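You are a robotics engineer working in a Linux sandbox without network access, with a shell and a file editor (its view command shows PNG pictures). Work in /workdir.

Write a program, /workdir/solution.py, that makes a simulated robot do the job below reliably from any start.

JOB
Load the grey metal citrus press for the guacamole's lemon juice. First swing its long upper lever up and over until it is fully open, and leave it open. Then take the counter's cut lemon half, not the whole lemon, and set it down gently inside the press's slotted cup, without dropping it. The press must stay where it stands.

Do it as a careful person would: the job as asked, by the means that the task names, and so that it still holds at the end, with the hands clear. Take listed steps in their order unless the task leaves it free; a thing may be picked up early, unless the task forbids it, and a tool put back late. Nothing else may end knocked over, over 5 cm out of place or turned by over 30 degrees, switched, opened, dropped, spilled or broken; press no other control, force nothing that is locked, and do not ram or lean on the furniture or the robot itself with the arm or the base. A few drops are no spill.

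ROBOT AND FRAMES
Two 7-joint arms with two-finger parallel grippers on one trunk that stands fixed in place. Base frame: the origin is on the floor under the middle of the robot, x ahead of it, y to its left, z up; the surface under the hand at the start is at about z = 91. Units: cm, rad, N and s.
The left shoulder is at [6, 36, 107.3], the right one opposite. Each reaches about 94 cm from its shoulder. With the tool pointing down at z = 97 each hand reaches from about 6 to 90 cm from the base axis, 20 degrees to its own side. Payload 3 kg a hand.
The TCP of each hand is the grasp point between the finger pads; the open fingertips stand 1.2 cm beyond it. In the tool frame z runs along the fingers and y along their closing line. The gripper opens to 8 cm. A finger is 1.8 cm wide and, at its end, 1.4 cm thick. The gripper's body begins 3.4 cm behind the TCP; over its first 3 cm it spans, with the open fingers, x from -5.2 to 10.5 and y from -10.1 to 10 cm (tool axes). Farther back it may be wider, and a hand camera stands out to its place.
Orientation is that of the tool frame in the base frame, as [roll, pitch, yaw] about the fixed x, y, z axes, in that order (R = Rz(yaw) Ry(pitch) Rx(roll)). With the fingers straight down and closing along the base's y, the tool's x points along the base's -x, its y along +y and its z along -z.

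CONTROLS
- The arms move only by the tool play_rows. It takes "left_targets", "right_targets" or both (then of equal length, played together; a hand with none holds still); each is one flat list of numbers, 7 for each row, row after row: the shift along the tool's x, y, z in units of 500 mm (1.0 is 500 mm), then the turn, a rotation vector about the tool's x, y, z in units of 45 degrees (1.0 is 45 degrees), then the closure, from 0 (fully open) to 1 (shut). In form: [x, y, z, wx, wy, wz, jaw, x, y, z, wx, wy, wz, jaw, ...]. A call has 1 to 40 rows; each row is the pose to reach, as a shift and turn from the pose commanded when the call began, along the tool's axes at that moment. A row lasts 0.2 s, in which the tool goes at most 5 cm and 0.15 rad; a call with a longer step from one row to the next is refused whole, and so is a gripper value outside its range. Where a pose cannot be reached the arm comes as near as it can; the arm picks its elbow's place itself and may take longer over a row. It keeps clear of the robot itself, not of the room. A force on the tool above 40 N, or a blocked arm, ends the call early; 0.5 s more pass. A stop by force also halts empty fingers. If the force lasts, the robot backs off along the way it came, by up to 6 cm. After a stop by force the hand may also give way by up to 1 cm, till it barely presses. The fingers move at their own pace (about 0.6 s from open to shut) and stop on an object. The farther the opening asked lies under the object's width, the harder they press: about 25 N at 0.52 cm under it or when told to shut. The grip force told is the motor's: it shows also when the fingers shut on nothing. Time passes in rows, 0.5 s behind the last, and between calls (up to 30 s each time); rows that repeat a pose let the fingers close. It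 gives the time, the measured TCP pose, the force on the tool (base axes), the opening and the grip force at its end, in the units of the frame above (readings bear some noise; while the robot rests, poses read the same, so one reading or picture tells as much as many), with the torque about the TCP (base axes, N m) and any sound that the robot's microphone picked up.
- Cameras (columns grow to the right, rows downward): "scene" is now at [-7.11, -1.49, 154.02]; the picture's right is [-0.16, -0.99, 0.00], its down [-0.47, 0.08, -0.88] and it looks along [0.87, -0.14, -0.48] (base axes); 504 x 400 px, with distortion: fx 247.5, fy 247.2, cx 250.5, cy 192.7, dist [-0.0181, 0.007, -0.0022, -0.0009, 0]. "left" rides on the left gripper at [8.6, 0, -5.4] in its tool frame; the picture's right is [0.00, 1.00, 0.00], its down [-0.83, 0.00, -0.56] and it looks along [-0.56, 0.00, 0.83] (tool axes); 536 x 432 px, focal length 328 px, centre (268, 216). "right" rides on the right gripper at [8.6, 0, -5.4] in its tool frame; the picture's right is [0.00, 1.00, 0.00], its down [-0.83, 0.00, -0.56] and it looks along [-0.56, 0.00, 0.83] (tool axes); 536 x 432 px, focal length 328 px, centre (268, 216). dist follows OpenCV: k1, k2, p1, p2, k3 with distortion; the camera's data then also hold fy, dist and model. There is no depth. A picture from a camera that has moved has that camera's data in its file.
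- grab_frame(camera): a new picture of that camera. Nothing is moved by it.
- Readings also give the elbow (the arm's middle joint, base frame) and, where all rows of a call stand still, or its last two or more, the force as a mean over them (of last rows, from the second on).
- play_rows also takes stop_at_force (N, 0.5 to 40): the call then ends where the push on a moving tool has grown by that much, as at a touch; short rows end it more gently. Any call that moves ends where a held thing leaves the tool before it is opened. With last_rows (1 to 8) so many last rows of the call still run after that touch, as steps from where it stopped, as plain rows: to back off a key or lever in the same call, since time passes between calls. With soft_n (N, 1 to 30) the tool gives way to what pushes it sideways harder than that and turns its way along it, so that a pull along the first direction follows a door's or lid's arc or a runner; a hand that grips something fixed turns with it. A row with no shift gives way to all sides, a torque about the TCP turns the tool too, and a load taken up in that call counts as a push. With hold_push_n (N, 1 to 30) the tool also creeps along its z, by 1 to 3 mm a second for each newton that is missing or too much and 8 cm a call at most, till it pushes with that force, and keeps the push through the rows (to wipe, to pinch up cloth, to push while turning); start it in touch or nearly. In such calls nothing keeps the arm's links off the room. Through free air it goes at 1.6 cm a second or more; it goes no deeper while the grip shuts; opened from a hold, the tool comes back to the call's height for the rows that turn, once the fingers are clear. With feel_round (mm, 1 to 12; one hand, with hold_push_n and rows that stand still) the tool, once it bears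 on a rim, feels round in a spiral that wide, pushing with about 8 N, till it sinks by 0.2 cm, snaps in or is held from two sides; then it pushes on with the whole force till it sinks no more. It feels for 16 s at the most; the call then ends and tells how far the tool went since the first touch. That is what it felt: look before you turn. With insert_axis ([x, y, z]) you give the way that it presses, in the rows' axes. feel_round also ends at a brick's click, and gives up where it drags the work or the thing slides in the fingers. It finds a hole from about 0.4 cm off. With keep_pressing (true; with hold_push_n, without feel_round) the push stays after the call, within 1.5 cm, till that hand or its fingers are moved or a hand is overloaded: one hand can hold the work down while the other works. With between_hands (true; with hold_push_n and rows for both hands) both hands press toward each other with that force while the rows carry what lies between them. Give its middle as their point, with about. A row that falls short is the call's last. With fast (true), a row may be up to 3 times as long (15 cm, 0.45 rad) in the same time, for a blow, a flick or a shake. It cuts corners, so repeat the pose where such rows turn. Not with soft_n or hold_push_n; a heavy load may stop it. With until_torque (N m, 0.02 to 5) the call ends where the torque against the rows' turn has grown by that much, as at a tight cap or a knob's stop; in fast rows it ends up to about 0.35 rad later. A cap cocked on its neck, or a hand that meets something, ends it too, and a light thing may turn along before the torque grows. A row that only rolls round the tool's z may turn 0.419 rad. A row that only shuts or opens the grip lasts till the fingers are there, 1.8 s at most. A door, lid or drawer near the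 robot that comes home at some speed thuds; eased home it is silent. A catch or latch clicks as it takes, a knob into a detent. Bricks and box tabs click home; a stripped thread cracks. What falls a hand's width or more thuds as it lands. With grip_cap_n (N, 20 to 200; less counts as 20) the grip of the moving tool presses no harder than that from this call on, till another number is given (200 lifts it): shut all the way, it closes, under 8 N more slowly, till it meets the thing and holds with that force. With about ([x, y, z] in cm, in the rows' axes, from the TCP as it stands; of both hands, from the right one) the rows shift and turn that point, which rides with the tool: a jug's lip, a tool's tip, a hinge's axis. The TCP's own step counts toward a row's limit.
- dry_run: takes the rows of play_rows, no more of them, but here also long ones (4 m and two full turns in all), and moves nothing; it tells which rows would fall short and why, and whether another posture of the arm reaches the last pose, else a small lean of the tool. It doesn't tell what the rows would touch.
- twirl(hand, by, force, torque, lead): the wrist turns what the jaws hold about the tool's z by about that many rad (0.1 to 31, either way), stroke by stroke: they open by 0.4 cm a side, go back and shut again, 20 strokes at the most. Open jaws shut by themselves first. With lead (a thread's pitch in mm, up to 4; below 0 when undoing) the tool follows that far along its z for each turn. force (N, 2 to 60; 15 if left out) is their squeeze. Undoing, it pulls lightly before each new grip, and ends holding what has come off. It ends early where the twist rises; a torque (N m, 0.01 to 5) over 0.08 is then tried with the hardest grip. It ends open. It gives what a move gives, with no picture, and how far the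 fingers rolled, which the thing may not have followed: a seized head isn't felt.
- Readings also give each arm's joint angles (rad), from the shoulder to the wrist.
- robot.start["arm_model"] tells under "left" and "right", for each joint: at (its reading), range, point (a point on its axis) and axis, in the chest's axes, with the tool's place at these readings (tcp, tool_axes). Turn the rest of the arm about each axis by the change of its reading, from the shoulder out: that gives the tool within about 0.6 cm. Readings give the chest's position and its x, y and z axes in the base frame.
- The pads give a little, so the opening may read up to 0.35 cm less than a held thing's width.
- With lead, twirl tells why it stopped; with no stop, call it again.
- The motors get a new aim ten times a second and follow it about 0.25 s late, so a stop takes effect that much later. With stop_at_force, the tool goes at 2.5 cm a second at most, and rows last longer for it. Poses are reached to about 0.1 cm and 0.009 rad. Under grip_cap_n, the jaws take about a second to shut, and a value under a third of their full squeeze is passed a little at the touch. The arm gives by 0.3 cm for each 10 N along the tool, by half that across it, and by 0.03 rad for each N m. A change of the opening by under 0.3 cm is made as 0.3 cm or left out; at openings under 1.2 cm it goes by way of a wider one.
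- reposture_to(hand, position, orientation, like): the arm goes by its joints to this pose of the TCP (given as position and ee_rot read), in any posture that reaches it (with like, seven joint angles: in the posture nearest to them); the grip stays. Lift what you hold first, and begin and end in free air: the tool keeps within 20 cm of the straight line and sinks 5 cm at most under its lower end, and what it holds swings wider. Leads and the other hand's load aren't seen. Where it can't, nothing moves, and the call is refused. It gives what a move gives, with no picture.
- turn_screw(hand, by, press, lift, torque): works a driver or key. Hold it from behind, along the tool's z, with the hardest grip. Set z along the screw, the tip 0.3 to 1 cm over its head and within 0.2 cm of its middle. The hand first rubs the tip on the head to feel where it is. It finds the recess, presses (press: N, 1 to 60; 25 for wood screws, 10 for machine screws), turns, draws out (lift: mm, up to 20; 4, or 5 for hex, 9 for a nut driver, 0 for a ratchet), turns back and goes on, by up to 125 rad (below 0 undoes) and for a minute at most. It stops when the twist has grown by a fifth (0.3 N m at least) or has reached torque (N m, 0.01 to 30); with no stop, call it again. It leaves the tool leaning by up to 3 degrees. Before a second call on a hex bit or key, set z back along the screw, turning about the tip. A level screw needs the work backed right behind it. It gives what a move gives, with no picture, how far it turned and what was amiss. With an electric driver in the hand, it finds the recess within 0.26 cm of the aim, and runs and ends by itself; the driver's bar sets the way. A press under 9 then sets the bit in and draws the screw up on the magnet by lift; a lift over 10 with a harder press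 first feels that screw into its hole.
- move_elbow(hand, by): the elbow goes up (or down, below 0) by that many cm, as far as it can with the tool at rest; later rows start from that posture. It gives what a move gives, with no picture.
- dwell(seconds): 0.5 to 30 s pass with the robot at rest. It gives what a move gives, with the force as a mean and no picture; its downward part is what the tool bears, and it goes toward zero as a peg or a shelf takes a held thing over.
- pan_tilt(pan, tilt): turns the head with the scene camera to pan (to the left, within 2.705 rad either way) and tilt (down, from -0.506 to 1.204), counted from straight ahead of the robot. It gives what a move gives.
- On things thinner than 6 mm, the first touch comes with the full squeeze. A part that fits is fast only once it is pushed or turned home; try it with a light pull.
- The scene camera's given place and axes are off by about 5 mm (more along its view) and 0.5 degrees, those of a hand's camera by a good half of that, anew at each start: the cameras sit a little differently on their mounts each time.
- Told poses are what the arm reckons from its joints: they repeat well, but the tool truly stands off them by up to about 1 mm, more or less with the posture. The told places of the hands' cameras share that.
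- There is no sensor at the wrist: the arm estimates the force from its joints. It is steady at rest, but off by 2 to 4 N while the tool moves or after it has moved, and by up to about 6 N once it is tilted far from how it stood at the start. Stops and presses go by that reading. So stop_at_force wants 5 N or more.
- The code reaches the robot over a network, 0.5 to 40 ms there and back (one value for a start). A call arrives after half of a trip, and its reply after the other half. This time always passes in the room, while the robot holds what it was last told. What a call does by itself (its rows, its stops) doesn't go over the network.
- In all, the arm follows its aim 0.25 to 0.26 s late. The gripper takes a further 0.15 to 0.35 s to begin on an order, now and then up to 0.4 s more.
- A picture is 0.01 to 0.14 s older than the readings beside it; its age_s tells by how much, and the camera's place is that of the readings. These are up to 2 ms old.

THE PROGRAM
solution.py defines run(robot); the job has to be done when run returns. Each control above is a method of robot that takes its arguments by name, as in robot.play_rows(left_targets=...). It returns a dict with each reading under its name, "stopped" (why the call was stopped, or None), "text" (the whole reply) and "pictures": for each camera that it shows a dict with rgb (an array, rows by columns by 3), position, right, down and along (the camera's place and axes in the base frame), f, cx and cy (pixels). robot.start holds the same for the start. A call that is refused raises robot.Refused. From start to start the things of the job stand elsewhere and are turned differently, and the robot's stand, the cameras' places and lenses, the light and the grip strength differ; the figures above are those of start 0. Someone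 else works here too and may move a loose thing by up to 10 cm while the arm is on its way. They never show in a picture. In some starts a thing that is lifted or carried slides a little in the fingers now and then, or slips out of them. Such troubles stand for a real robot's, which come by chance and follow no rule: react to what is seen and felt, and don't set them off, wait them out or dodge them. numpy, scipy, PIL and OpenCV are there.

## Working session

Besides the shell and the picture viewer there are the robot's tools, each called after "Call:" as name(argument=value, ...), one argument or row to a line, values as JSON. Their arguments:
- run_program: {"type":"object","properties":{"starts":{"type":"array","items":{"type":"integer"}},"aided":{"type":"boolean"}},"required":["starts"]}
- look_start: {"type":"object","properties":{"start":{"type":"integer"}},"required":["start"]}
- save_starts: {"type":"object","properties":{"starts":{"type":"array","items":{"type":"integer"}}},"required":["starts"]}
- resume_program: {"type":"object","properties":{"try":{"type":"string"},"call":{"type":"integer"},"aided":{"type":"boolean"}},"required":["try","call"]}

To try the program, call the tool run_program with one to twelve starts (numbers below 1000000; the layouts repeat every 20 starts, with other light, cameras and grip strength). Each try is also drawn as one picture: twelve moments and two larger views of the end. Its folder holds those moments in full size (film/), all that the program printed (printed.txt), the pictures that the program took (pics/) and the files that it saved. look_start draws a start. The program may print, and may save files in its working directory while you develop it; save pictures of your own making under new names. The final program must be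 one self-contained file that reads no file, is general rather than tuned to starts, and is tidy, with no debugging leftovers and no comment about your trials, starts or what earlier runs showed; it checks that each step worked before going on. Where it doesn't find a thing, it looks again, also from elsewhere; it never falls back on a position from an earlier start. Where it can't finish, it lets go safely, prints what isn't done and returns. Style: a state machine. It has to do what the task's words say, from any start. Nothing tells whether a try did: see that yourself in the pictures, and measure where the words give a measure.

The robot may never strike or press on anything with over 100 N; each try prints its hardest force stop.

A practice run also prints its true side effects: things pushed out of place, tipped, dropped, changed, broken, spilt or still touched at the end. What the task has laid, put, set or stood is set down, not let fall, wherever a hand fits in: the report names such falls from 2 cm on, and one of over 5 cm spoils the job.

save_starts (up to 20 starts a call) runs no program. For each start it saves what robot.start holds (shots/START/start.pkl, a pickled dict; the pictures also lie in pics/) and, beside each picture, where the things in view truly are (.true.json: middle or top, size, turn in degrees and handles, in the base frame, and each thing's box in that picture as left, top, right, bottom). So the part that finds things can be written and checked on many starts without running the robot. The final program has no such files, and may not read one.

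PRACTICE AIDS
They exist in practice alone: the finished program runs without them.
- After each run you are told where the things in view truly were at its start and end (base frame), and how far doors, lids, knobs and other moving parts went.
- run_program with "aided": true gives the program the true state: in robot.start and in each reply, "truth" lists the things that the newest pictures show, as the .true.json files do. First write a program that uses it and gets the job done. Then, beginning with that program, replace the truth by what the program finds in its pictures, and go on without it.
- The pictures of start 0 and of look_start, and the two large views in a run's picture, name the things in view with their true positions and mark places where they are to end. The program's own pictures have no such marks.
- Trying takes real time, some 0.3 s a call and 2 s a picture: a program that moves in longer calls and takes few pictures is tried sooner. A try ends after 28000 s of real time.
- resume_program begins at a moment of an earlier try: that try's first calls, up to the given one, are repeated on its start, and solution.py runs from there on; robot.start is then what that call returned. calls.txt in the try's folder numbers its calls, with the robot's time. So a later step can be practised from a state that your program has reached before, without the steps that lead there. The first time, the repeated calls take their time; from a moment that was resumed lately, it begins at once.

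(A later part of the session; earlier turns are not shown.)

```bash
cd /workdir; ls; cat dev/build.sh; wc -l src/*; cat src/a_motion.py src/b_camera.py
```

```text
__pycache__
dev
pics
runs
shots
solution.py
src
start0
summ.py
#!/bin/bash
cd /workdir
if [ "$1" = final ]; then cat src/*.py | grep -v '#DEV' > solution.py; else cat src/*.py dev/hook.py $1 > solution.py; fi
python3 -m py_compile solution.py && wc -l solution.py
  258 src/a_motion.py
  197 src/b_camera.py
   33 src/c_press_model.py
   79 src/d_press.py
  194 src/e_lemon.py
  400 src/f_job.py
 1161 total
"""Load the citrus press: swing its lever fully open, then set the lemon half in its cup.

Lengths are in cm. The press frame has its origin on the counter under the hinge, u along the
shut lever, z up and v = z x u. The lemon frame has its origin in the middle of the cut face,
x along the fruit and z out of the cut face.
"""
import math
from collections import Counter, namedtuple

import cv2
import numpy as np
from scipy.spatial.transform import Rotation

DEV = None  #DEV
COUNTER = 91.0
UP = np.array([0.0, 0.0, 1.0])
TOOL_DOWN = np.diag([-1.0, 1.0, -1.0])
FULL_OPENING = 8.0

Pose = namedtuple("Pose", "p R")


class GiveUp(Exception):
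    """The job cannot be finished."""


# ---------------------------------------------------------------- geometry

def unit(v):
    return np.asarray(v, float) / np.linalg.norm(v)


def turn(rotvec):
    return cv2.Rodrigues(np.asarray(rotvec, float))[0]


def rotvec(R):
    return Rotation.from_matrix(R).as_rotvec()


def level(angle):
    return np.array([math.cos(angle), math.sin(angle), 0.0])


def axes_zy(z, y):
    z = unit(z)
    y = unit(y - z * np.dot(y, z))
    return np.column_stack([np.cross(y, z), y, z])


def place(frame, points):
    return np.asarray(points, float) @ frame.R.T + frame.p


def local(frame, points):
    return (np.asarray(points, float) - frame.p) @ frame.R


def compose(frame, pose):
    return Pose(place(frame, pose.p), frame.R @ pose.R)


def inverse(frame):
    return Pose(-frame.p @ frame.R, frame.R.T)


def shifted(pose, by):
    return Pose(pose.p + by, pose.R)


def swing_twist(R):
    """A tool orientation as its lean from straight down (2 numbers) and its roll."""
    axis = np.cross(-UP, R[:, 2])
    sine = np.linalg.norm(axis)
    swing = axis * math.atan2(sine, -R[2, 2]) / max(sine, 1e-9)
    rest = TOOL_DOWN @ turn(-swing) @ R
    return np.array([swing[0], swing[1], math.atan2(rest[1, 0], rest[0, 0])])


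def straight(start, goal, step, long_way=False, turn_step=0.13):
    """Poses along a straight line, leaning and rolling evenly."""
    first = swing_twist(start.R)
    change = swing_twist(goal.R) - first
    change[2] = math.remainder(change[2], math.tau)
    if long_way:
        change[2] -= math.copysign(math.tau, change[2])
    angle = np.linalg.norm(change[:2]) + abs(change[2])
    count = max(1, math.ceil(max(np.linalg.norm(goal.p - start.p) / step, angle / turn_step)))
    poses = []
    for share in np.arange(1, count + 1) / count:
        lean_x, lean_y, roll = first + share * change
        poses.append(Pose(start.p + share * (goal.p - start.p),
                          turn([lean_x, lean_y, 0]) @ TOOL_DOWN @ turn(roll * UP)))
    return poses


# ---------------------------------------------------------------- the arms

class Arm:
    """One arm: its last readings, a model to plan with, and its moves."""

    def __init__(self, robot, side):
        self.robot, self.side = robot, side
        model = robot.start["arm_model"][side]
        chest = Pose(np.array(robot.start["chest position"]), np.array(robot.start["chest axes"]).T)
        self.zero = np.array(model["at"])
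        self.low, self.high = np.array(model["range"]).T
        self.points = place(chest, model["point"])
        self.axes = np.array([unit(chest.R @ axis) for axis in model["axis"]])
        self.tool = compose(chest, Pose(model["tcp"], Rotation.from_matrix(np.array(model["tool_axes"]).T).as_matrix()))
        self.shoulder = self.points[0]
        self.read(robot.start)
        self.aim, self.gap = self.pose, min(self.opening, FULL_OPENING)

    def read(self, reply):
        side = self.side
        self.pose = Pose(np.array(reply[side + "_position"]),
                         Rotation.from_euler("xyz", reply[side + "_ee_rot"]).as_matrix())
        self.joints = np.array(reply[side + "_joint angles"])
        self.opening = reply[side + "_opening"]
        self.force = np.array(reply[side + "_wrist_force"])

    def forward(self, joints):
        link, points, axes = Pose(np.zeros(3), np.eye(3)), [], []
        for point, axis, angle in zip(self.points, self.axes, joints - self.zero):
            points.append(place(link, point))
            axes.append(link.R @ axis)
            R = turn(axis * angle)
            link = compose(link, Pose(point - R @ point, R))
        return compose(link, self.tool), np.array(points), np.array(axes)

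    def follow(self, joints, poses):
        """The joints after following the poses, and the least room left to a joint's limit."""
        room = 1.0
        for goal in poses:
            for _ in range(30):
                tool, points, axes = self.forward(joints)
                error = np.r_[goal.p - tool.p, 20 * rotvec(goal.R @ tool.R.T)]
                if np.linalg.norm(error) < 0.1:
                    break
                J = np.vstack([np.cross(axes, tool.p - points).T, 20 * axes.T])
                change = J.T @ np.linalg.solve(J @ J.T + 4 * np.eye(6), error)
                joints = np.clip(joints + change / max(1, 5 * np.abs(change).max()), self.low, self.high)
            else:
                return joints, -1.0
            room = min(room, (joints - self.low).min(), (self.high - joints).min())
        return joints, room

    def plan(self, goals, step=4.0):
        """The poses on the way through the goals, rolling the way the wrist can; and the room at the limits."""
        start, joints, poses, least = self.aim, self.joints, [], 1.0
        for goal in goals:
            long_way = False
            after, room = self.follow(joints, straight(start, goal, 8, False, 0.4))
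            if room < 0.15:
                other_after, other_room = self.follow(joints, straight(start, goal, 8, True, 0.4))
                if other_room > room + 0.1:
                    long_way, after, room = True, other_after, other_room
            poses += straight(start, goal, step, long_way)
            start, joints, least = goal, after, min(least, room)
        return poses, least

    def play(self, poses, gap=None, **options):
        """Follow the poses with the jaws at the given gap; tell whether the tool got there."""
        self.gap = self.gap if gap is None else gap
        closure = min(1.0, max(0.0, 1 - self.gap / FULL_OPENING))
        for first in range(0, len(poses), 20):
            part, rows = poses[first:first + 20], []
            for pose in part:
                rows += [*(local(self.aim, pose.p) / 50), *(rotvec(self.aim.R.T @ pose.R) / (math.pi / 4)), closure]
            reply = self.robot.play_rows(**{self.side + "_targets": [float(x) for x in rows]}, **options)
            self.read(reply)
            self.aim = part[-1]
            off = np.linalg.norm(self.pose.p - self.aim.p)
            askew = np.linalg.norm(rotvec(self.aim.R.T @ self.pose.R))
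            if reply["stopped"] or off > 0.4 or askew > 0.03:
                DEV and DEV('SHORT', round(off, 2), round(askew, 3), reply["stopped"], [l for l in reply["text"].split('\n') if not l.startswith(('left_', 'right_', 'chest', 'head'))])  #DEV
                self.aim = self.pose
                return False
        return True

    def slide(self, *goals, step=1.0, gap=None, **options):
        """Short straight moves close to things."""
        poses = []
        for start, goal in zip((self.aim,) + goals, goals):
            poses += straight(start, goal, step)
        return self.play(poses, gap, **options)

    def set_jaws(self, gap, **options):
        return self.play([self.aim] * 5, gap, **options)


HAND_CAMERA = Pose(np.array([8.6, 0.0, -5.4]), axes_zy([-0.564, 0, 0.826], np.array([-0.826, 0, -0.564])))


def viewpoint(target, bearing, elevation, distance, roll):
    """The tool pose whose camera looks at the target from that bearing; angles in degrees."""
    side, rise = level(math.radians(bearing)), math.radians(elevation)
    back = side * math.cos(rise) + UP * math.sin(rise)
    R = axes_zy(-back, -side) @ turn(math.radians(roll) * UP)
    return compose(Pose(target + distance * back, R), inverse(HAND_CAMERA))


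# ---------------------------------------------------------------- poses of the hand

HINGE_HEIGHT = 9.2
FORK_GAP = 3.2
FORK_RADIUS = 15.8


def fork_pose(angle, back=0.0, drop=0.0):
    """The open jaws round the lever's handle, raised by the angle (degrees), in the press frame."""
    def radial(degrees):
        return np.array([math.cos(math.radians(degrees - 6.8)), 0, math.sin(math.radians(degrees - 6.8))])

    pitch = math.radians(np.interp(angle, [0, 25], [40, 25]))
    R = axes_zy([0, -math.cos(pitch), -math.sin(pitch)], radial(angle - 0.1 * max(angle, 0) + 90))
    ahead = R[:, 1]
    if R[:, 0] @ radial(angle) < 0:
        R = R @ np.diag([-1.0, -1.0, 1.0])
    handle = HINGE_HEIGHT * UP + FORK_RADIUS * radial(angle) - 0.1 * radial(angle + 90) + [0, 0.4, 0]
    return Pose(handle + ahead * (FORK_GAP / 2 - 0.35 - drop) + R[:, 2] * (0.3 - back), R)


# A grip: the hand's heading from the lemon's long axis and its slant (degrees), how far behind the
# lemon's middle the pads sit, and the gap of the open jaws.
Grip = namedtuple("Grip", "heading pitch behind gap")
CUP_GRIPS = [Grip(end, 46, 1.7, 7.0) for end in (0, 180)]
MOVING_GRIPS = [Grip(end + askew, pitch, behind, FULL_OPENING) for end in (0, 180) for askew in range(-60, 61, 20)
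                for pitch, behind in ((46, 0), (68, 0), (90, 0), (46, 1.5))]
GRIP_FORCE = 20
RELEASE_GAP = 5.3


def grip_pose(lemon, grip):
    """The jaws on either side of the lemon, with the camera on top."""
    ahead = level(math.atan2(lemon.R[1, 0], lemon.R[0, 0]) + math.radians(grip.heading))
    sine, cosine = math.sin(math.radians(grip.pitch)), math.cos(math.radians(grip.pitch))
    R = axes_zy(ahead * cosine - UP * sine, np.cross(ahead, UP))
    over_cut_face = -0.25 if face_up(lemon) else 0.3 + 0.85 * sine + 0.9 * cosine
    return Pose(lemon.p - grip.behind * ahead + over_cut_face * UP - 0.35 * R[:, 2], R)


def cup_pose(offset=(0, 0, 0)):
    """The hand as deep in the cup as it fits, in the press frame.

    Its camera is underneath, so that a lemon held in a cup grip hangs tip down into the cup.
    """
    pitch = math.radians(39.8)
    along = -level(math.radians(35.2)) * math.cos(pitch) - UP * math.sin(pitch)
    R = axes_zy(along, np.cross(UP, along)) @ turn(math.radians(10.55) * UP)
    return Pose(np.array([4.17, 0.15, 9.47]) + offset, R)


BEFORE_CUP = (11, 7, 10)
CUP_WAY = [(3, 1, 7.5), (1, 0, 6), (0.8, 0, 4.5), (0.3, 0, 2), (0, 0, 0)]


# ---------------------------------------------------------------- cameras and outlines

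class Mount:
    """How far a camera sits off its told place (shift, then turn), and how well that is known."""

    def __init__(self, depth=0.0):
        self.error = np.array([0, 0, depth, 0, 0, 0], float)
        self.certainty = np.diag(np.array([0.25, 0.25, 0.4, 0.005, 0.005, 0.005]) ** -2)


class Picture:
    def __init__(self, data, mount, gap=None):
        self.rgb = np.asarray(data["rgb"], np.float32)
        self.told = Pose(np.array(data["position"]), np.column_stack([data["right"], data["down"], data["along"]]))
        self.focal = np.array([data["f"], data.get("fy", data["f"])])
        self.centre = np.array([data["cx"], data["cy"]]) - 0.5
        self.radial = data.get("dist", [0, 0])[:2]
        self.mount = mount
        red, green, blue = np.log(cv2.GaussianBlur(self.rgb, (0, 0), 0.8) + 12).transpose(2, 0, 1)
        self.dark = -(red + 2 * green + blue) / 4
        self.yellow = (red + green) / 2 - blue
        self.redness = red - green
        self.clear = np.ones(self.dark.shape, np.uint8)
        if gap is not None:
            self.mask_fingers(gap)

    def mask_fingers(self, gap):
        tool = compose(self.told, inverse(HAND_CAMERA))
        for side in (-1, 1):
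            for slices in (((1.3, 0.9, 0, 1.3), (-0.6, 1.0, 0, 1.9)), ((0.3, 1.0, 0.7, 1.6), (-3.4, 1.2, 0.7, 2.9))):
                corners = [(x, side * (gap / 2 + y), z) for z, half, *ys in slices for x in (-half, half) for y in ys]
                hull = cv2.convexHull(self.project(place(tool, corners)).astype(np.int32))
                cv2.fillConvexPoly(self.clear, hull, 0)
        self.clear = cv2.erode(self.clear, np.ones((15, 15), np.uint8))

    def ignore(self, mask):
        self.clear[cv2.dilate(mask, np.ones((31, 31), np.uint8)) > 0] = 0

    def camera(self, extra=0.0):
        error = self.mount.error + extra
        return compose(self.told, Pose(error[:3], turn(error[3:])))

    def project(self, points, extra=0.0):
        seen = local(self.camera(extra), points)
        flat = np.clip(seen[..., :2] / np.maximum(seen[..., 2:], 0.5), -3, 3)
        r2 = np.minimum((flat ** 2).sum(-1, keepdims=True), 2)
        return flat * (1 + self.radial[0] * r2 + self.radial[1] * r2 ** 2) * self.focal + self.centre

    def on_plane(self, pixels, height):
        """Where the rays of these pixels meet a level plane."""
        camera = self.camera()
        flat = (np.asarray(pixels, float) - self.centre) / self.focal
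        rays = np.concatenate([flat, np.ones_like(flat[..., :1])], -1) @ camera.R.T
        return camera.p + rays * (height - camera.p[2]) / np.minimum(rays[..., 2:], -1e-3)

    def sees(self, pixels):
        return sample(self.clear, pixels) > 0

    def size_in_pixels(self, length):
        """Roughly how long a thing on the counter appears; an odd number."""
        distance = np.linalg.norm(self.on_plane(self.centre, COUNTER) - self.told.p)
        return int(length * self.focal[0] / min(distance, 90)) | 1

    def darker_than_around(self):
        size = self.size_in_pixels(14)
        return cv2.morphologyEx(self.dark, cv2.MORPH_TOPHAT, np.ones((size, size)))


def sample(image, pixels, outside=0.0):
    grid = np.asarray(pixels, np.float32)
    grid = grid.reshape(-1, grid.shape[-2], 2)
    values = cv2.remap(image, grid, None, cv2.INTER_LINEAR, borderValue=outside)
    return values.reshape(pixels.shape[:-1] + image.shape[2:])


RING = 12


class Shape:
    """A union of convex pieces, each the hull of some balls; centres(state) places the balls.

    In a nested shape, a piece's outline also shows where it lies within another piece.
    """

    def __init__(self, centres, radii, pieces, nested=False):
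        self.centres, self.radii, self.pieces, self.nested = centres, np.asarray(radii, float), pieces, nested

    def hulls(self, state, picture):
        """Points round each ball as the camera sees it, and which of them outline each piece."""
        centres, camera = self.centres(state), picture.camera()
        rays = centres - camera.p
        across = np.cross(rays, camera.R[:, 0])
        across /= np.linalg.norm(across, axis=1, keepdims=True)
        along = np.cross(rays, across) / np.linalg.norm(rays, axis=1, keepdims=True)
        angles = np.arange(RING)[:, None] * math.tau / RING
        ways = (across[:, None] * np.cos(angles) + along[:, None] * np.sin(angles)).reshape(-1, 3)
        pixels = picture.project(centres.repeat(RING, 0) + ways * self.radii.repeat(RING)[:, None]).astype(np.float32)
        hulls = []
        for piece in self.pieces:
            members = (np.array(piece)[:, None] * RING + np.arange(RING)).ravel()
            hulls.append(members[cv2.convexHull(pixels[members], returnPoints=False).ravel()])
        return pixels, ways, hulls

    def mask(self, state, picture):
        pixels, _, hulls = self.hulls(state, picture)
        mask = np.zeros(picture.clear.shape, np.uint8)
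        for hull in hulls:
            cv2.fillConvexPoly(mask, np.round(pixels[hull] * 8).astype(np.int32), 1, shift=3)
        return mask

    def outline(self, state, picture, spacing=3.0):
        """Points on the visible outline: a function that places them, and their outward normals."""
        pixels, ways, hulls = self.hulls(state, picture)
        ends, shares = [], []
        for hull in hulls:
            sides = np.column_stack([hull, np.roll(hull, -1)])
            run = np.r_[0, np.cumsum(np.linalg.norm(pixels[sides[:, 1]] - pixels[sides[:, 0]], axis=1))]
            side, share = np.divmod(np.interp(np.arange(0.1, run[-1], spacing), run, np.arange(len(run))), 1)
            ends.append(sides[side.astype(int) % len(sides)])
            shares.append(share)
        ends, shares = np.vstack(ends), np.concatenate(shares)
        blend = np.column_stack([1 - shares, shares])[..., None]
        tangents = pixels[ends[:, 1]] - pixels[ends[:, 0]]
        normals = tangents[:, ::-1] * [1, -1] / (np.linalg.norm(tangents, axis=1, keepdims=True) + 1e-9)
        spots, filled = (pixels[ends] * blend).sum(1), self.mask(state, picture)
        outermost = sample(filled, spots + 2 * normals) + sample(filled, spots + 4 * normals) == 0
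        keep = picture.sees(spots) & (outermost | self.nested)
        ends, blend = ends[keep], blend[keep]

        def points(state):
            balls = ends // RING
            return ((self.centres(state)[balls] + ways[ends] * self.radii[balls][..., None]) * blend).sum(1)

        return points, normals[keep]


def find_edges(image, pixels, normals, reach):
    """How far along each normal the image falls off, and how far to trust that (0 to 1).

    Over a wide reach the outline first moves as a whole, so that it doesn't snag on inner edges.
    """
    steps = np.arange(-reach - 2, reach + 2.1, 0.5)
    profiles = sample(image, pixels[:, None] + normals[:, None] * steps[:, None], np.nan)
    fall, steps, rows = np.nan_to_num(profiles[:, :-4] - profiles[:, 4:]), steps[2:-2], np.arange(len(pixels))
    score, expected, width = np.tanh(fall / 0.3), np.zeros(len(pixels)), min(reach, 5)
    if reach > width:
        span = np.arange(-reach, reach + 1, 1.5)
        moves = np.array([(x, y) for x in span for y in span if math.hypot(x, y) <= reach]) @ normals.T
        support = cv2.GaussianBlur(score, (17, 1), 3)[rows, np.round((moves - steps[0]) * 2).astype(int)]
        expected = moves[support.sum(1).argmax()]
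    best = np.clip((score * np.exp(-0.5 * ((steps - expected[:, None]) / width) ** 2)).argmax(1), 1, len(steps) - 2)
    before, peak, after = (fall[rows, best + k] for k in (-1, 0, 1))
    offsets = steps[best] + 0.5 * np.clip((after - before) / np.maximum(4 * peak - 2 * before - 2 * after, 1e-6), -1, 1)
    clarity = np.clip((peak - 0.04) / 0.16, 0, 1)
    return offsets, clarity / (1 + ((offsets - expected) / (0.5 * width)) ** 2), clarity


def fit(shape, state, spread, pictures, channel, reaches, calibrate=False):
    """Move the shape until its outline lies on the pictures' edges.

    spread tells how far each number of the state may be off. With calibrate, the mount of the
    pictures' camera is fitted too. Gives the state and the share of the outline that found an edge.
    """
    start, state, count = np.array(state, float), np.array(state, float), len(state)
    mount = pictures[0].mount
    mount_start, nudges = mount.error.copy(), 1e-3 * np.eye(count + 6)
    for reach in reaches:
        H, pull = np.zeros((count + 6, count + 6)), np.zeros(count + 6)
        H[:count, :count], H[count:, count:] = np.diag(np.array(spread, float) ** -2), mount.certainty
        pull -= H @ np.r_[state - start, mount.error - mount_start]
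        matched = []
        for picture in pictures:
            points, normals = shape.outline(state, picture)
            if len(normals) < 10:
                continue
            pixels = picture.project(points(state))
            offsets, trust, clarity = find_edges(getattr(picture, channel), pixels, normals, reach)
            J = np.column_stack([((picture.project(points(state + nudge[:count]), nudge[count:]) - pixels) * normals).sum(1)
                                 for nudge in nudges]) / 1e-3
            weights = 0.05 * trust
            H += J.T @ (J * weights[:, None])
            pull += J.T @ (weights * offsets)
            matched += list(clarity * (np.abs(offsets) < 2))
        free = count + 6 if calibrate else count
        change = np.linalg.solve(H[:free, :free], pull[:free])
        state += change[:count]
        if calibrate:
            mount.error = mount.error + change[count:]
    if calibrate:
        mount.certainty = np.linalg.inv(np.linalg.inv(H)[count:, count:])
    return state, float(np.mean(matched)) if matched else 0.0


def best_match(fits):
    return max(fits, key=lambda result: result[1])
```

```bash
cd /workdir; cat src/c_press_model.py src/d_press.py src/e_lemon.py
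```

```text
# ---------------------------------------------------------------- finding the press

# A part is a row of cross-sections, each a few balls (u, v, z, radius) on the side v > 0. The other
# side mirrors them; a solid part also fills the room between the sides.
Part = namedtuple("Part", "name swings solid sections")
PRESS_PARTS = [
    Part("cup", False, True, [
        [(-0.09, 4.14, 7.52, 0.33), (4, 3.9, 7.62, 0.43), (4.63, 3.38, 8.09, 0.32), (5.27, 2.36, 8.07, 0.29),
        (5.61, 0.45, 7.86, 0.32)], [(0.66, 3.03, 1.27, 0.42), (3.33, 2.81, 1.53, 0.41), (4.03, 3.04, 2.64, 0.39),
        (4.49, 0.39, 2.39, 0.33)]]),
    Part("cheek", False, False, [
        [(-0.39, 4.58, 9.48, 0.4)], [(0.05, 4.01, 6.88, 0.4), (2.45, 3.74, 8.05, 0.46)], [(0.52, 3.29, 2.55, 0.37),
        (2.08, 2.89, 1.7, 0.38)], [(0.71, 3.32, 0.22, 0.58)]]),
    Part("hinge", False, True, [
        [(0, 4.44, 9.25, 0.61)], [(0.37, 4.07, 7.98, 0.41)]]),
    Part("tab", False, True, [
        [(6.39, 0.54, 8.33, 0.2)], [(7.72, 0.32, 7.46, 0.18)]]),
    Part("handle", False, True, [
        [(5.99, 0.51, 6.31, 0.43), (5.07, 0.2, 3.12, 0.4)], [(7.19, 0.25, 5.29, 0.37), (7.01, 0.02, 3.54, 0.33)],
        [(9.35, 0.17, 4.04, 0.3), (9.41, 0.02, 3.38, 0.33)], [(11.92, 0.05, 3.1, 0.57)], [(15.1, 0.18, 2.91, 0.66)],
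        [(17.43, 0.01, 2.96, 0.6)]]),
    Part("leg", False, False, [
        [(17.95, 0.11, 3.06, 0.55)], [(18.09, 1.81, 2.27, 0.51)], [(18.14, 3.52, 1.29, 0.2)],
        [(18.18, 4.14, 0.14, 0.68)]]),
    Part("plate", True, True, [
        [(0.56, 3.6, 9.73, 0.27), (1.39, 2.99, 6.24, 0.27)], [(1.72, 2.13, 4.89, 0.31), (1.87, 0.79, 4.04, 0.4)]]),
    Part("lever", True, True, [
        [(1.29, 0.16, 8.7, 0.32), (2.37, 0.19, 6.89, 0.28)], [(3.36, 0.21, 10.76, 0.3), (3.92, 0.18, 9.12, 0.35)],
        [(5.02, 0.31, 11.86, 0.23), (4.92, 0.33, 10.07, 0.3)], [(6.51, 0.4, 12.24, 0.16), (6.46, 0.27, 10.67, 0.32)],
        [(7.95, 0.32, 11.71, 0.22), (7.47, 0.21, 10.22, 0.3)], [(10.21, 0.42, 9.31, 0.24), (9.76, 0.45, 8.4, 0.22)],
        [(11.96, 0.22, 7.91, 0.67)], [(14.54, 0.5, 7.45, 0.58)], [(16.82, 0.47, 7.11, 0.59)],
        [(18.35, 0.31, 6.97, 0.42)]]),
]
LEVER_TRAVEL = math.radians(143)


def press_frame(state):
    """The press's state is x, y, z, heading and the lever's angle from shut."""
    return Pose(np.array(state[:3]), turn(state[3] * UP))


def press_shape():
    balls, swings, pieces = [], [], []
    for part in PRESS_PARTS:
        rows = []
        for section in part.sections:
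            rows.append(list(range(len(balls), len(balls) + 2 * len(section), 2)))
            balls += [(u, side * v, z, radius) for u, v, z, radius in section for side in (1, -1)]
        swings += [part.swings] * (len(balls) - len(swings))
        for row, next_row in zip(rows, rows[1:]):
            near, far = row + next_row, [index + 1 for index in row + next_row]
            pieces += [near + far] if part.solid else [near, far]
    balls, swings, hinge = np.array(balls), np.array(swings), HINGE_HEIGHT * UP

    def centres(state):
        shut = balls[:, :3]
        raised = (shut - hinge) @ turn([0, -state[4], 0]).T + hinge
        return place(press_frame(state), np.where(swings[:, None], raised, shut))

    return Shape(centres, balls[:, 3], pieces)


PRESS = press_shape()


def dark_hollows(pictures, count=12):
    """The darkest cup-sized places at the height of the press's rim."""
    grid = np.stack(np.meshgrid(np.arange(30.0, 100), np.arange(-50.0, 61), [COUNTER + 8], indexing="ij"), -1)[:, :, 0]
    total, seen = 0.0, 0.0
    for picture in pictures:
        pixels = picture.project(grid)
        total = total + sample(picture.darker_than_around(), pixels) * picture.sees(pixels)
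        seen = seen + picture.sees(pixels)
    darkness = cv2.GaussianBlur(total / np.maximum(seen, 1), (0, 0), 1.5)
    places = []
    for _ in range(count):
        best = grid[np.unravel_index(darkness.argmax(), darkness.shape)]
        darkness[np.linalg.norm(grid - best, axis=2) < 6] = -1
        places.append(best - 8 * UP)
    return places


def press_candidates(pictures, lever, count=4):
    """States with the cup at a dark place, in which the press is darker inside its outline than outside."""
    shifts = np.array([(x, y, 0) for x in np.arange(-3, 3.1, 0.75) for y in np.arange(-3, 3.1, 0.75)])
    rated = []
    for cup in dark_hollows(pictures):
        for heading in np.radians(np.arange(0, 360, 10)):
            state, contrast, samples = np.r_[cup - 3 * level(heading), heading, lever], 0.0, 0
            for picture in pictures:
                half_cm = max(2.0, picture.size_in_pixels(10) / 20)
                points, normals = PRESS.outline(state, picture, 2 * half_cm)
                if len(normals):
                    pixels = picture.project(points(state) + shifts[:, None])
                    inside, outside = (sample(picture.dark, pixels + k * normals, np.nan) for k in (-half_cm, half_cm))
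                    contrast = contrast + np.nan_to_num(np.clip(inside - outside, -0.4, 0.4)).sum(1)
                    samples += len(normals)
            if samples:
                state[:3] += shifts[contrast.argmax()]
                rated.append((contrast.max() / (samples + 30), state))
    return [state for _, state in sorted(rated, key=lambda entry: -entry[0])[:count]]


def search_press(pictures, lever):
    """The press's state wherever it stands in the pictures, or None."""
    fits = [fit(PRESS, state, [1, 1, 0.01, 0.1, 0.001], pictures, "dark", (6, 4, 3))
            for state in press_candidates(pictures, lever)]
    state, match = best_match(fits)
    DEV and DEV('search', [(np.round(s, 2), round(m, 2)) for s, m in fits])  #DEV
    return state if match > 0.65 else None


# ---------------------------------------------------------------- finding the lemon half

LEMON_DEPTH = 2.5
LEMON_PROFILE = [(0, 2.55), (1, 2.4), (2, 1.92), (2.9, 1.0), (3.6, 0.1)]
FLIP = np.diag([1.0, -1.0, -1.0])

# The two halves of the pulp, parted by the pale pith; and the whole outside.
PULP = [[(2.82 * math.cos(a), side * 2.1 * math.sin(a), 0) for a in np.linspace(0.07, math.pi - 0.07, 11)]
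        for side in (1, -1)]
RIND = [[(end * x, r * math.cos(a), -r * math.sin(a)) for x, r in LEMON_PROFILE for end in (1, -1)
         for a in np.linspace(0, math.pi, 7)]]


def lemon_shape(pieces, guess):
    """Its state is a shift and a turn in the guess's own axes, and how much it is squeezed."""
    points = np.vstack(pieces)

    def centres(state):
        return place(compose(guess, Pose(state[:3], turn(state[3:6]))), points * [1, 1 - state[6], 1])

    members = np.split(np.arange(len(points)), np.cumsum([len(piece) for piece in pieces[:-1]], dtype=int))
    return Shape(centres, np.full(len(points), 0.02), members, nested=len(pieces) > len(PULP))


def fit_lemon(pieces, guess, spread, pictures, reaches):
    state, match = fit(lemon_shape(pieces, guess), np.zeros(7), spread, pictures, "yellow", reaches)
    return compose(guess, Pose(state[:3], turn(state[3:6]))), match


def face_up(lemon):
    return lemon.R[2, 2] > 0


def pith_contrast(lemon, picture):
    """How much paler the cut face's middle line is than the pulp; a rind has no such line."""
    lines = [[(x, y, 0) for x in np.linspace(-1.8, 1.8, 13)] for y in (0, -0.8, 0.8)]
    pith, *pulp = np.median(sample(picture.yellow, picture.project(place(lemon, lines))), axis=1)
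    return min(pulp) - pith


def yellow_mask(picture, size):
    """Pixels that are lemon yellow against surroundings of the given size in pixels."""
    stands_out = cv2.morphologyEx(picture.yellow, cv2.MORPH_TOPHAT, np.ones((size, size)))
    hue = picture.redness / np.maximum(picture.yellow, 0.1)
    return ((stands_out > 0.25) & (hue > -0.08) & (hue < 0.5)).astype(np.uint8)


def lemon_sightings(picture):
    """Yellow patches of about the right size, each taken for a half lying cut face up."""
    gap = max(3, picture.size_in_pixels(0.7))
    mask = cv2.morphologyEx(yellow_mask(picture, picture.size_in_pixels(10)) * picture.clear, cv2.MORPH_CLOSE,
                            np.ones((gap, gap)))
    found = []
    for contour in cv2.findContours(mask, cv2.RETR_EXTERNAL, cv2.CHAIN_APPROX_NONE)[0]:
        outline = picture.on_plane(contour[:, 0], COUNTER + LEMON_DEPTH)[:, :2].astype(np.float32)
        if not 9 < cv2.contourArea(outline) < 60:
            continue
        moments = cv2.moments(cv2.convexHull(outline))
        middle = np.array([moments["m10"] / moments["m00"], moments["m01"] / moments["m00"], COUNTER + LEMON_DEPTH])
        heading = math.atan2(2 * moments["mu11"], moments["mu20"] - moments["mu02"]) / 2
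        if 25 < middle[0] < 95 and abs(middle[1]) < 70 and np.linalg.norm(outline - middle[:2], axis=1).max() < 7:
            found.append(Pose(middle, turn(heading * UP)))
    return found


def fit_lying(pieces, guess, pictures):
    """Fits of the lemon near a guess; its height and tilt are only free where there are several views."""
    reach = pictures[0].size_in_pixels(1.2 if len(pictures) == 1 else 1.8)
    spread = [1, 1, 0.15, 0.03, 0.03, 0.4, 0.01] if len(pictures) == 1 else [1, 1, 1, 0.1, 0.1, 0.4, 0.01]
    return [fit_lemon(pieces, Pose(guess.p, guess.R @ turn(twist * UP)), spread, pictures,
                      (reach, reach // 2 + 1, 4, 4, 3)) for twist in (0, -0.3, 0.3)]


def fit_cut_face(sighting, picture):
    """The cut face near a sighting, how well it matches, and its pith contrast."""
    fits = [(lemon, match, pith_contrast(lemon, picture)) for lemon, match in fit_lying(PULP, sighting, [picture])]
    return max(fits, key=lambda result: result[1] + result[2])


def identify_half(sighting, pictures):
    """The half at a sighting, either way up, or None. The first picture is from above, the second from the side.

    Face down, it is only half as high as a whole lemon. Face up, it shows its pith.
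    """
    if len(pictures) > 1:
        lemon, match = best_match(fit_lying(RIND, Pose(sighting.p - LEMON_DEPTH * UP, sighting.R @ FLIP), pictures))
        height = lemon.p[2] - COUNTER
        DEV and DEV('face down', lemon.p, math.degrees(math.atan2(lemon.R[1, 0], lemon.R[0, 0])), match)  #DEV
        if -0.6 < height < 1.5 and match > 0.72 + 0.15 * abs(height):
            return lemon
    lemon, match, pith = fit_cut_face(sighting, pictures[0])
    raised, raised_match = best_match(fit_lying(RIND + PULP, lemon, pictures))
    DEV and DEV('face up', lemon.p, math.degrees(math.atan2(lemon.R[1, 0], lemon.R[0, 0])), match, pith, raised.p - lemon.p, raised_match)  #DEV
    if pith < 0.12 or match + pith < 0.75:
        return None
    return raised if raised.p[2] > lemon.p[2] + 0.6 and raised_match > 0.45 else lemon


def fit_held(expected, tool, opening, picture):
    """The lemon in the jaws and how well it matches, leaving out the part that the pads dent."""
    pads = place(tool, [(0.6, side * (opening / 2 + 1), 0.8) for side in (1, -1)])
    picture.ignore(Shape(lambda _: pads, [2.5, 2.5], [[0], [1]]).mask(None, picture))
    normal = expected.R[:, 2]
    pieces = RIND + PULP if normal @ (picture.told.p - expected.p) > 0 else RIND
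    fits = []
    for depth, doubt in ((0, 0), (-0.8, 0.03), (0.8, 0.03)):
        lemon, match = fit_lemon(pieces, shifted(expected, depth * normal), [0.6, 0.2, 0.5, 0.1, 0.15, 0.15, 0.02],
                                 [picture], (36, 20, 12, 8, 5, 4))
        fits.append((lemon, match - doubt))
    return best_match(fits)


# ---------------------------------------------------------------- the lemon and the cup

RIM_HEIGHT = 8.1
CUP_MOUTH = np.array([(0.45, 4), (4, 3.9), (5.3, 2.4), (5.8, 0), (5.3, -2.4), (4, -3.9), (0.45, -4)], np.float32)
TIP_HEIGHT = 4.0


def within_mouth(points):
    """How far inside the cup's mouth each point of the press frame lies, seen from above."""
    return np.array([cv2.pointPolygonTest(CUP_MOUTH, (float(u), float(v)), True) for u, v, _ in points])


def hanging_points(in_hand):
    """The held lemon's outside with the hand at its deepest in the cup, in the press frame."""
    return place(compose(cup_pose(), in_hand), RIND[0])


def will_fit_cup(in_hand):
    """Whether the lemon, held like this, passes the rim and reaches down to near the cup's floor."""
    points = hanging_points(in_hand)
    inside = points[points[:, 2] < RIM_HEIGHT]
    DEV and len(inside) and DEV('fit cup', points[:, 2].min(), within_mouth(inside).min())  #DEV
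    return points[:, 2].min() < TIP_HEIGHT + 0.8 and within_mouth(inside).min() > -0.6


def yellow_at_cup(press, picture):
    """How many square cm of lemon show within the cup's mouth, and how many round it."""
    grid = np.stack(np.meshgrid(np.arange(-3, 9, 0.25), np.arange(-7, 7, 0.25), [RIM_HEIGHT]), -1).reshape(-1, 3)
    yellow = sample(picture.yellow, picture.project(place(press_frame(press), grid)))
    depth = within_mouth(grid[yellow > np.median(picture.yellow[picture.clear > 0]) + 0.35])
    return np.sum(depth > 0) / 16, np.sum((depth < -0.3) & (depth > -3)) / 16


# ---------------------------------------------------------------- room for the hand

# The open hand as boxes (middle, half sizes) in the tool frame: body, wrist, plug, camera and fingers.
HAND_BOXES = np.array([((0, 0, -7), (2.1, 10.2, 3.6)), ((0, 0, -17), (3.8, 3.8, 6.5)),
                       ((-4.1, 0, -6.2), (1.1, 1.55, 1.8)), ((6.5, 0, -7), (4.2, 1.2, 2.1)),
                       ((0, 4.7, 0.35), (0.9, 0.7, 0.85)), ((0, 5.7, -2), (1.0, 0.9, 1.4)),
                       ((0, -4.7, 0.35), (0.9, 0.7, 0.85)), ((0, -5.7, -2), (1.0, 0.9, 1.4))])


def box_points(middle, half):
    steps = [np.linspace(c - h, c + h, math.ceil(h / 0.9) + 1) for c, h in zip(middle, half)]
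    return np.stack(np.meshgrid(*steps), -1).reshape(-1, 3)


HAND = np.vstack([box_points(*box) for box in HAND_BOXES])


def press_balls(state):
    """Balls that fill the press closely: their centres and radii."""
    balls = np.column_stack([PRESS.centres(state), PRESS.radii])
    pairs = np.array(sorted({(i, j) for piece in PRESS.pieces for i in piece for j in piece if i < j}))
    filled = np.vstack([share * balls[pairs[:, 0]] + (1 - share) * balls[pairs[:, 1]] for share in np.linspace(0, 1, 7)])
    filled = filled[np.unique(np.round(filled[:, :3] / 0.5), axis=0, return_index=True)[1]]
    return filled[:, :3], filled[:, 3]


def clearance(boxes, poses, centres, radii):
    """The least distance between the balls and the boxes, with the tool at each of the poses."""
    least = math.inf
    for pose in poses:
        beyond = np.abs(local(pose, centres)[:, None] - boxes[:, 0]) - boxes[:, 1]
        least = min(least, (np.linalg.norm(np.maximum(beyond, 0), axis=2).min(1) - radii).min())
    return least


def bare_surface(picture):
    """Pixels that show a plain, light surface, shadows included, and lie clear of every edge."""
    def slope(channel):
        smooth = cv2.GaussianBlur(channel, (0, 0), 1.0)
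        return np.hypot(cv2.Sobel(smooth, -1, 1, 0), cv2.Sobel(smooth, -1, 0, 1)) / 8

    seen = picture.clear > 0
    busy = (slope(picture.dark) > 0.045) | (slope(picture.yellow) > 0.03) | (picture.darker_than_around() > 0.9)
    for channel in (picture.yellow, picture.redness):
        busy |= np.abs(channel - np.median(channel[seen & ~busy])) > 0.3
    margin = max(3, picture.size_in_pixels(0.9))
    return cv2.erode((seen & ~busy).astype(np.uint8), cv2.getStructuringElement(cv2.MORPH_ELLIPSE, (margin, margin)))
```

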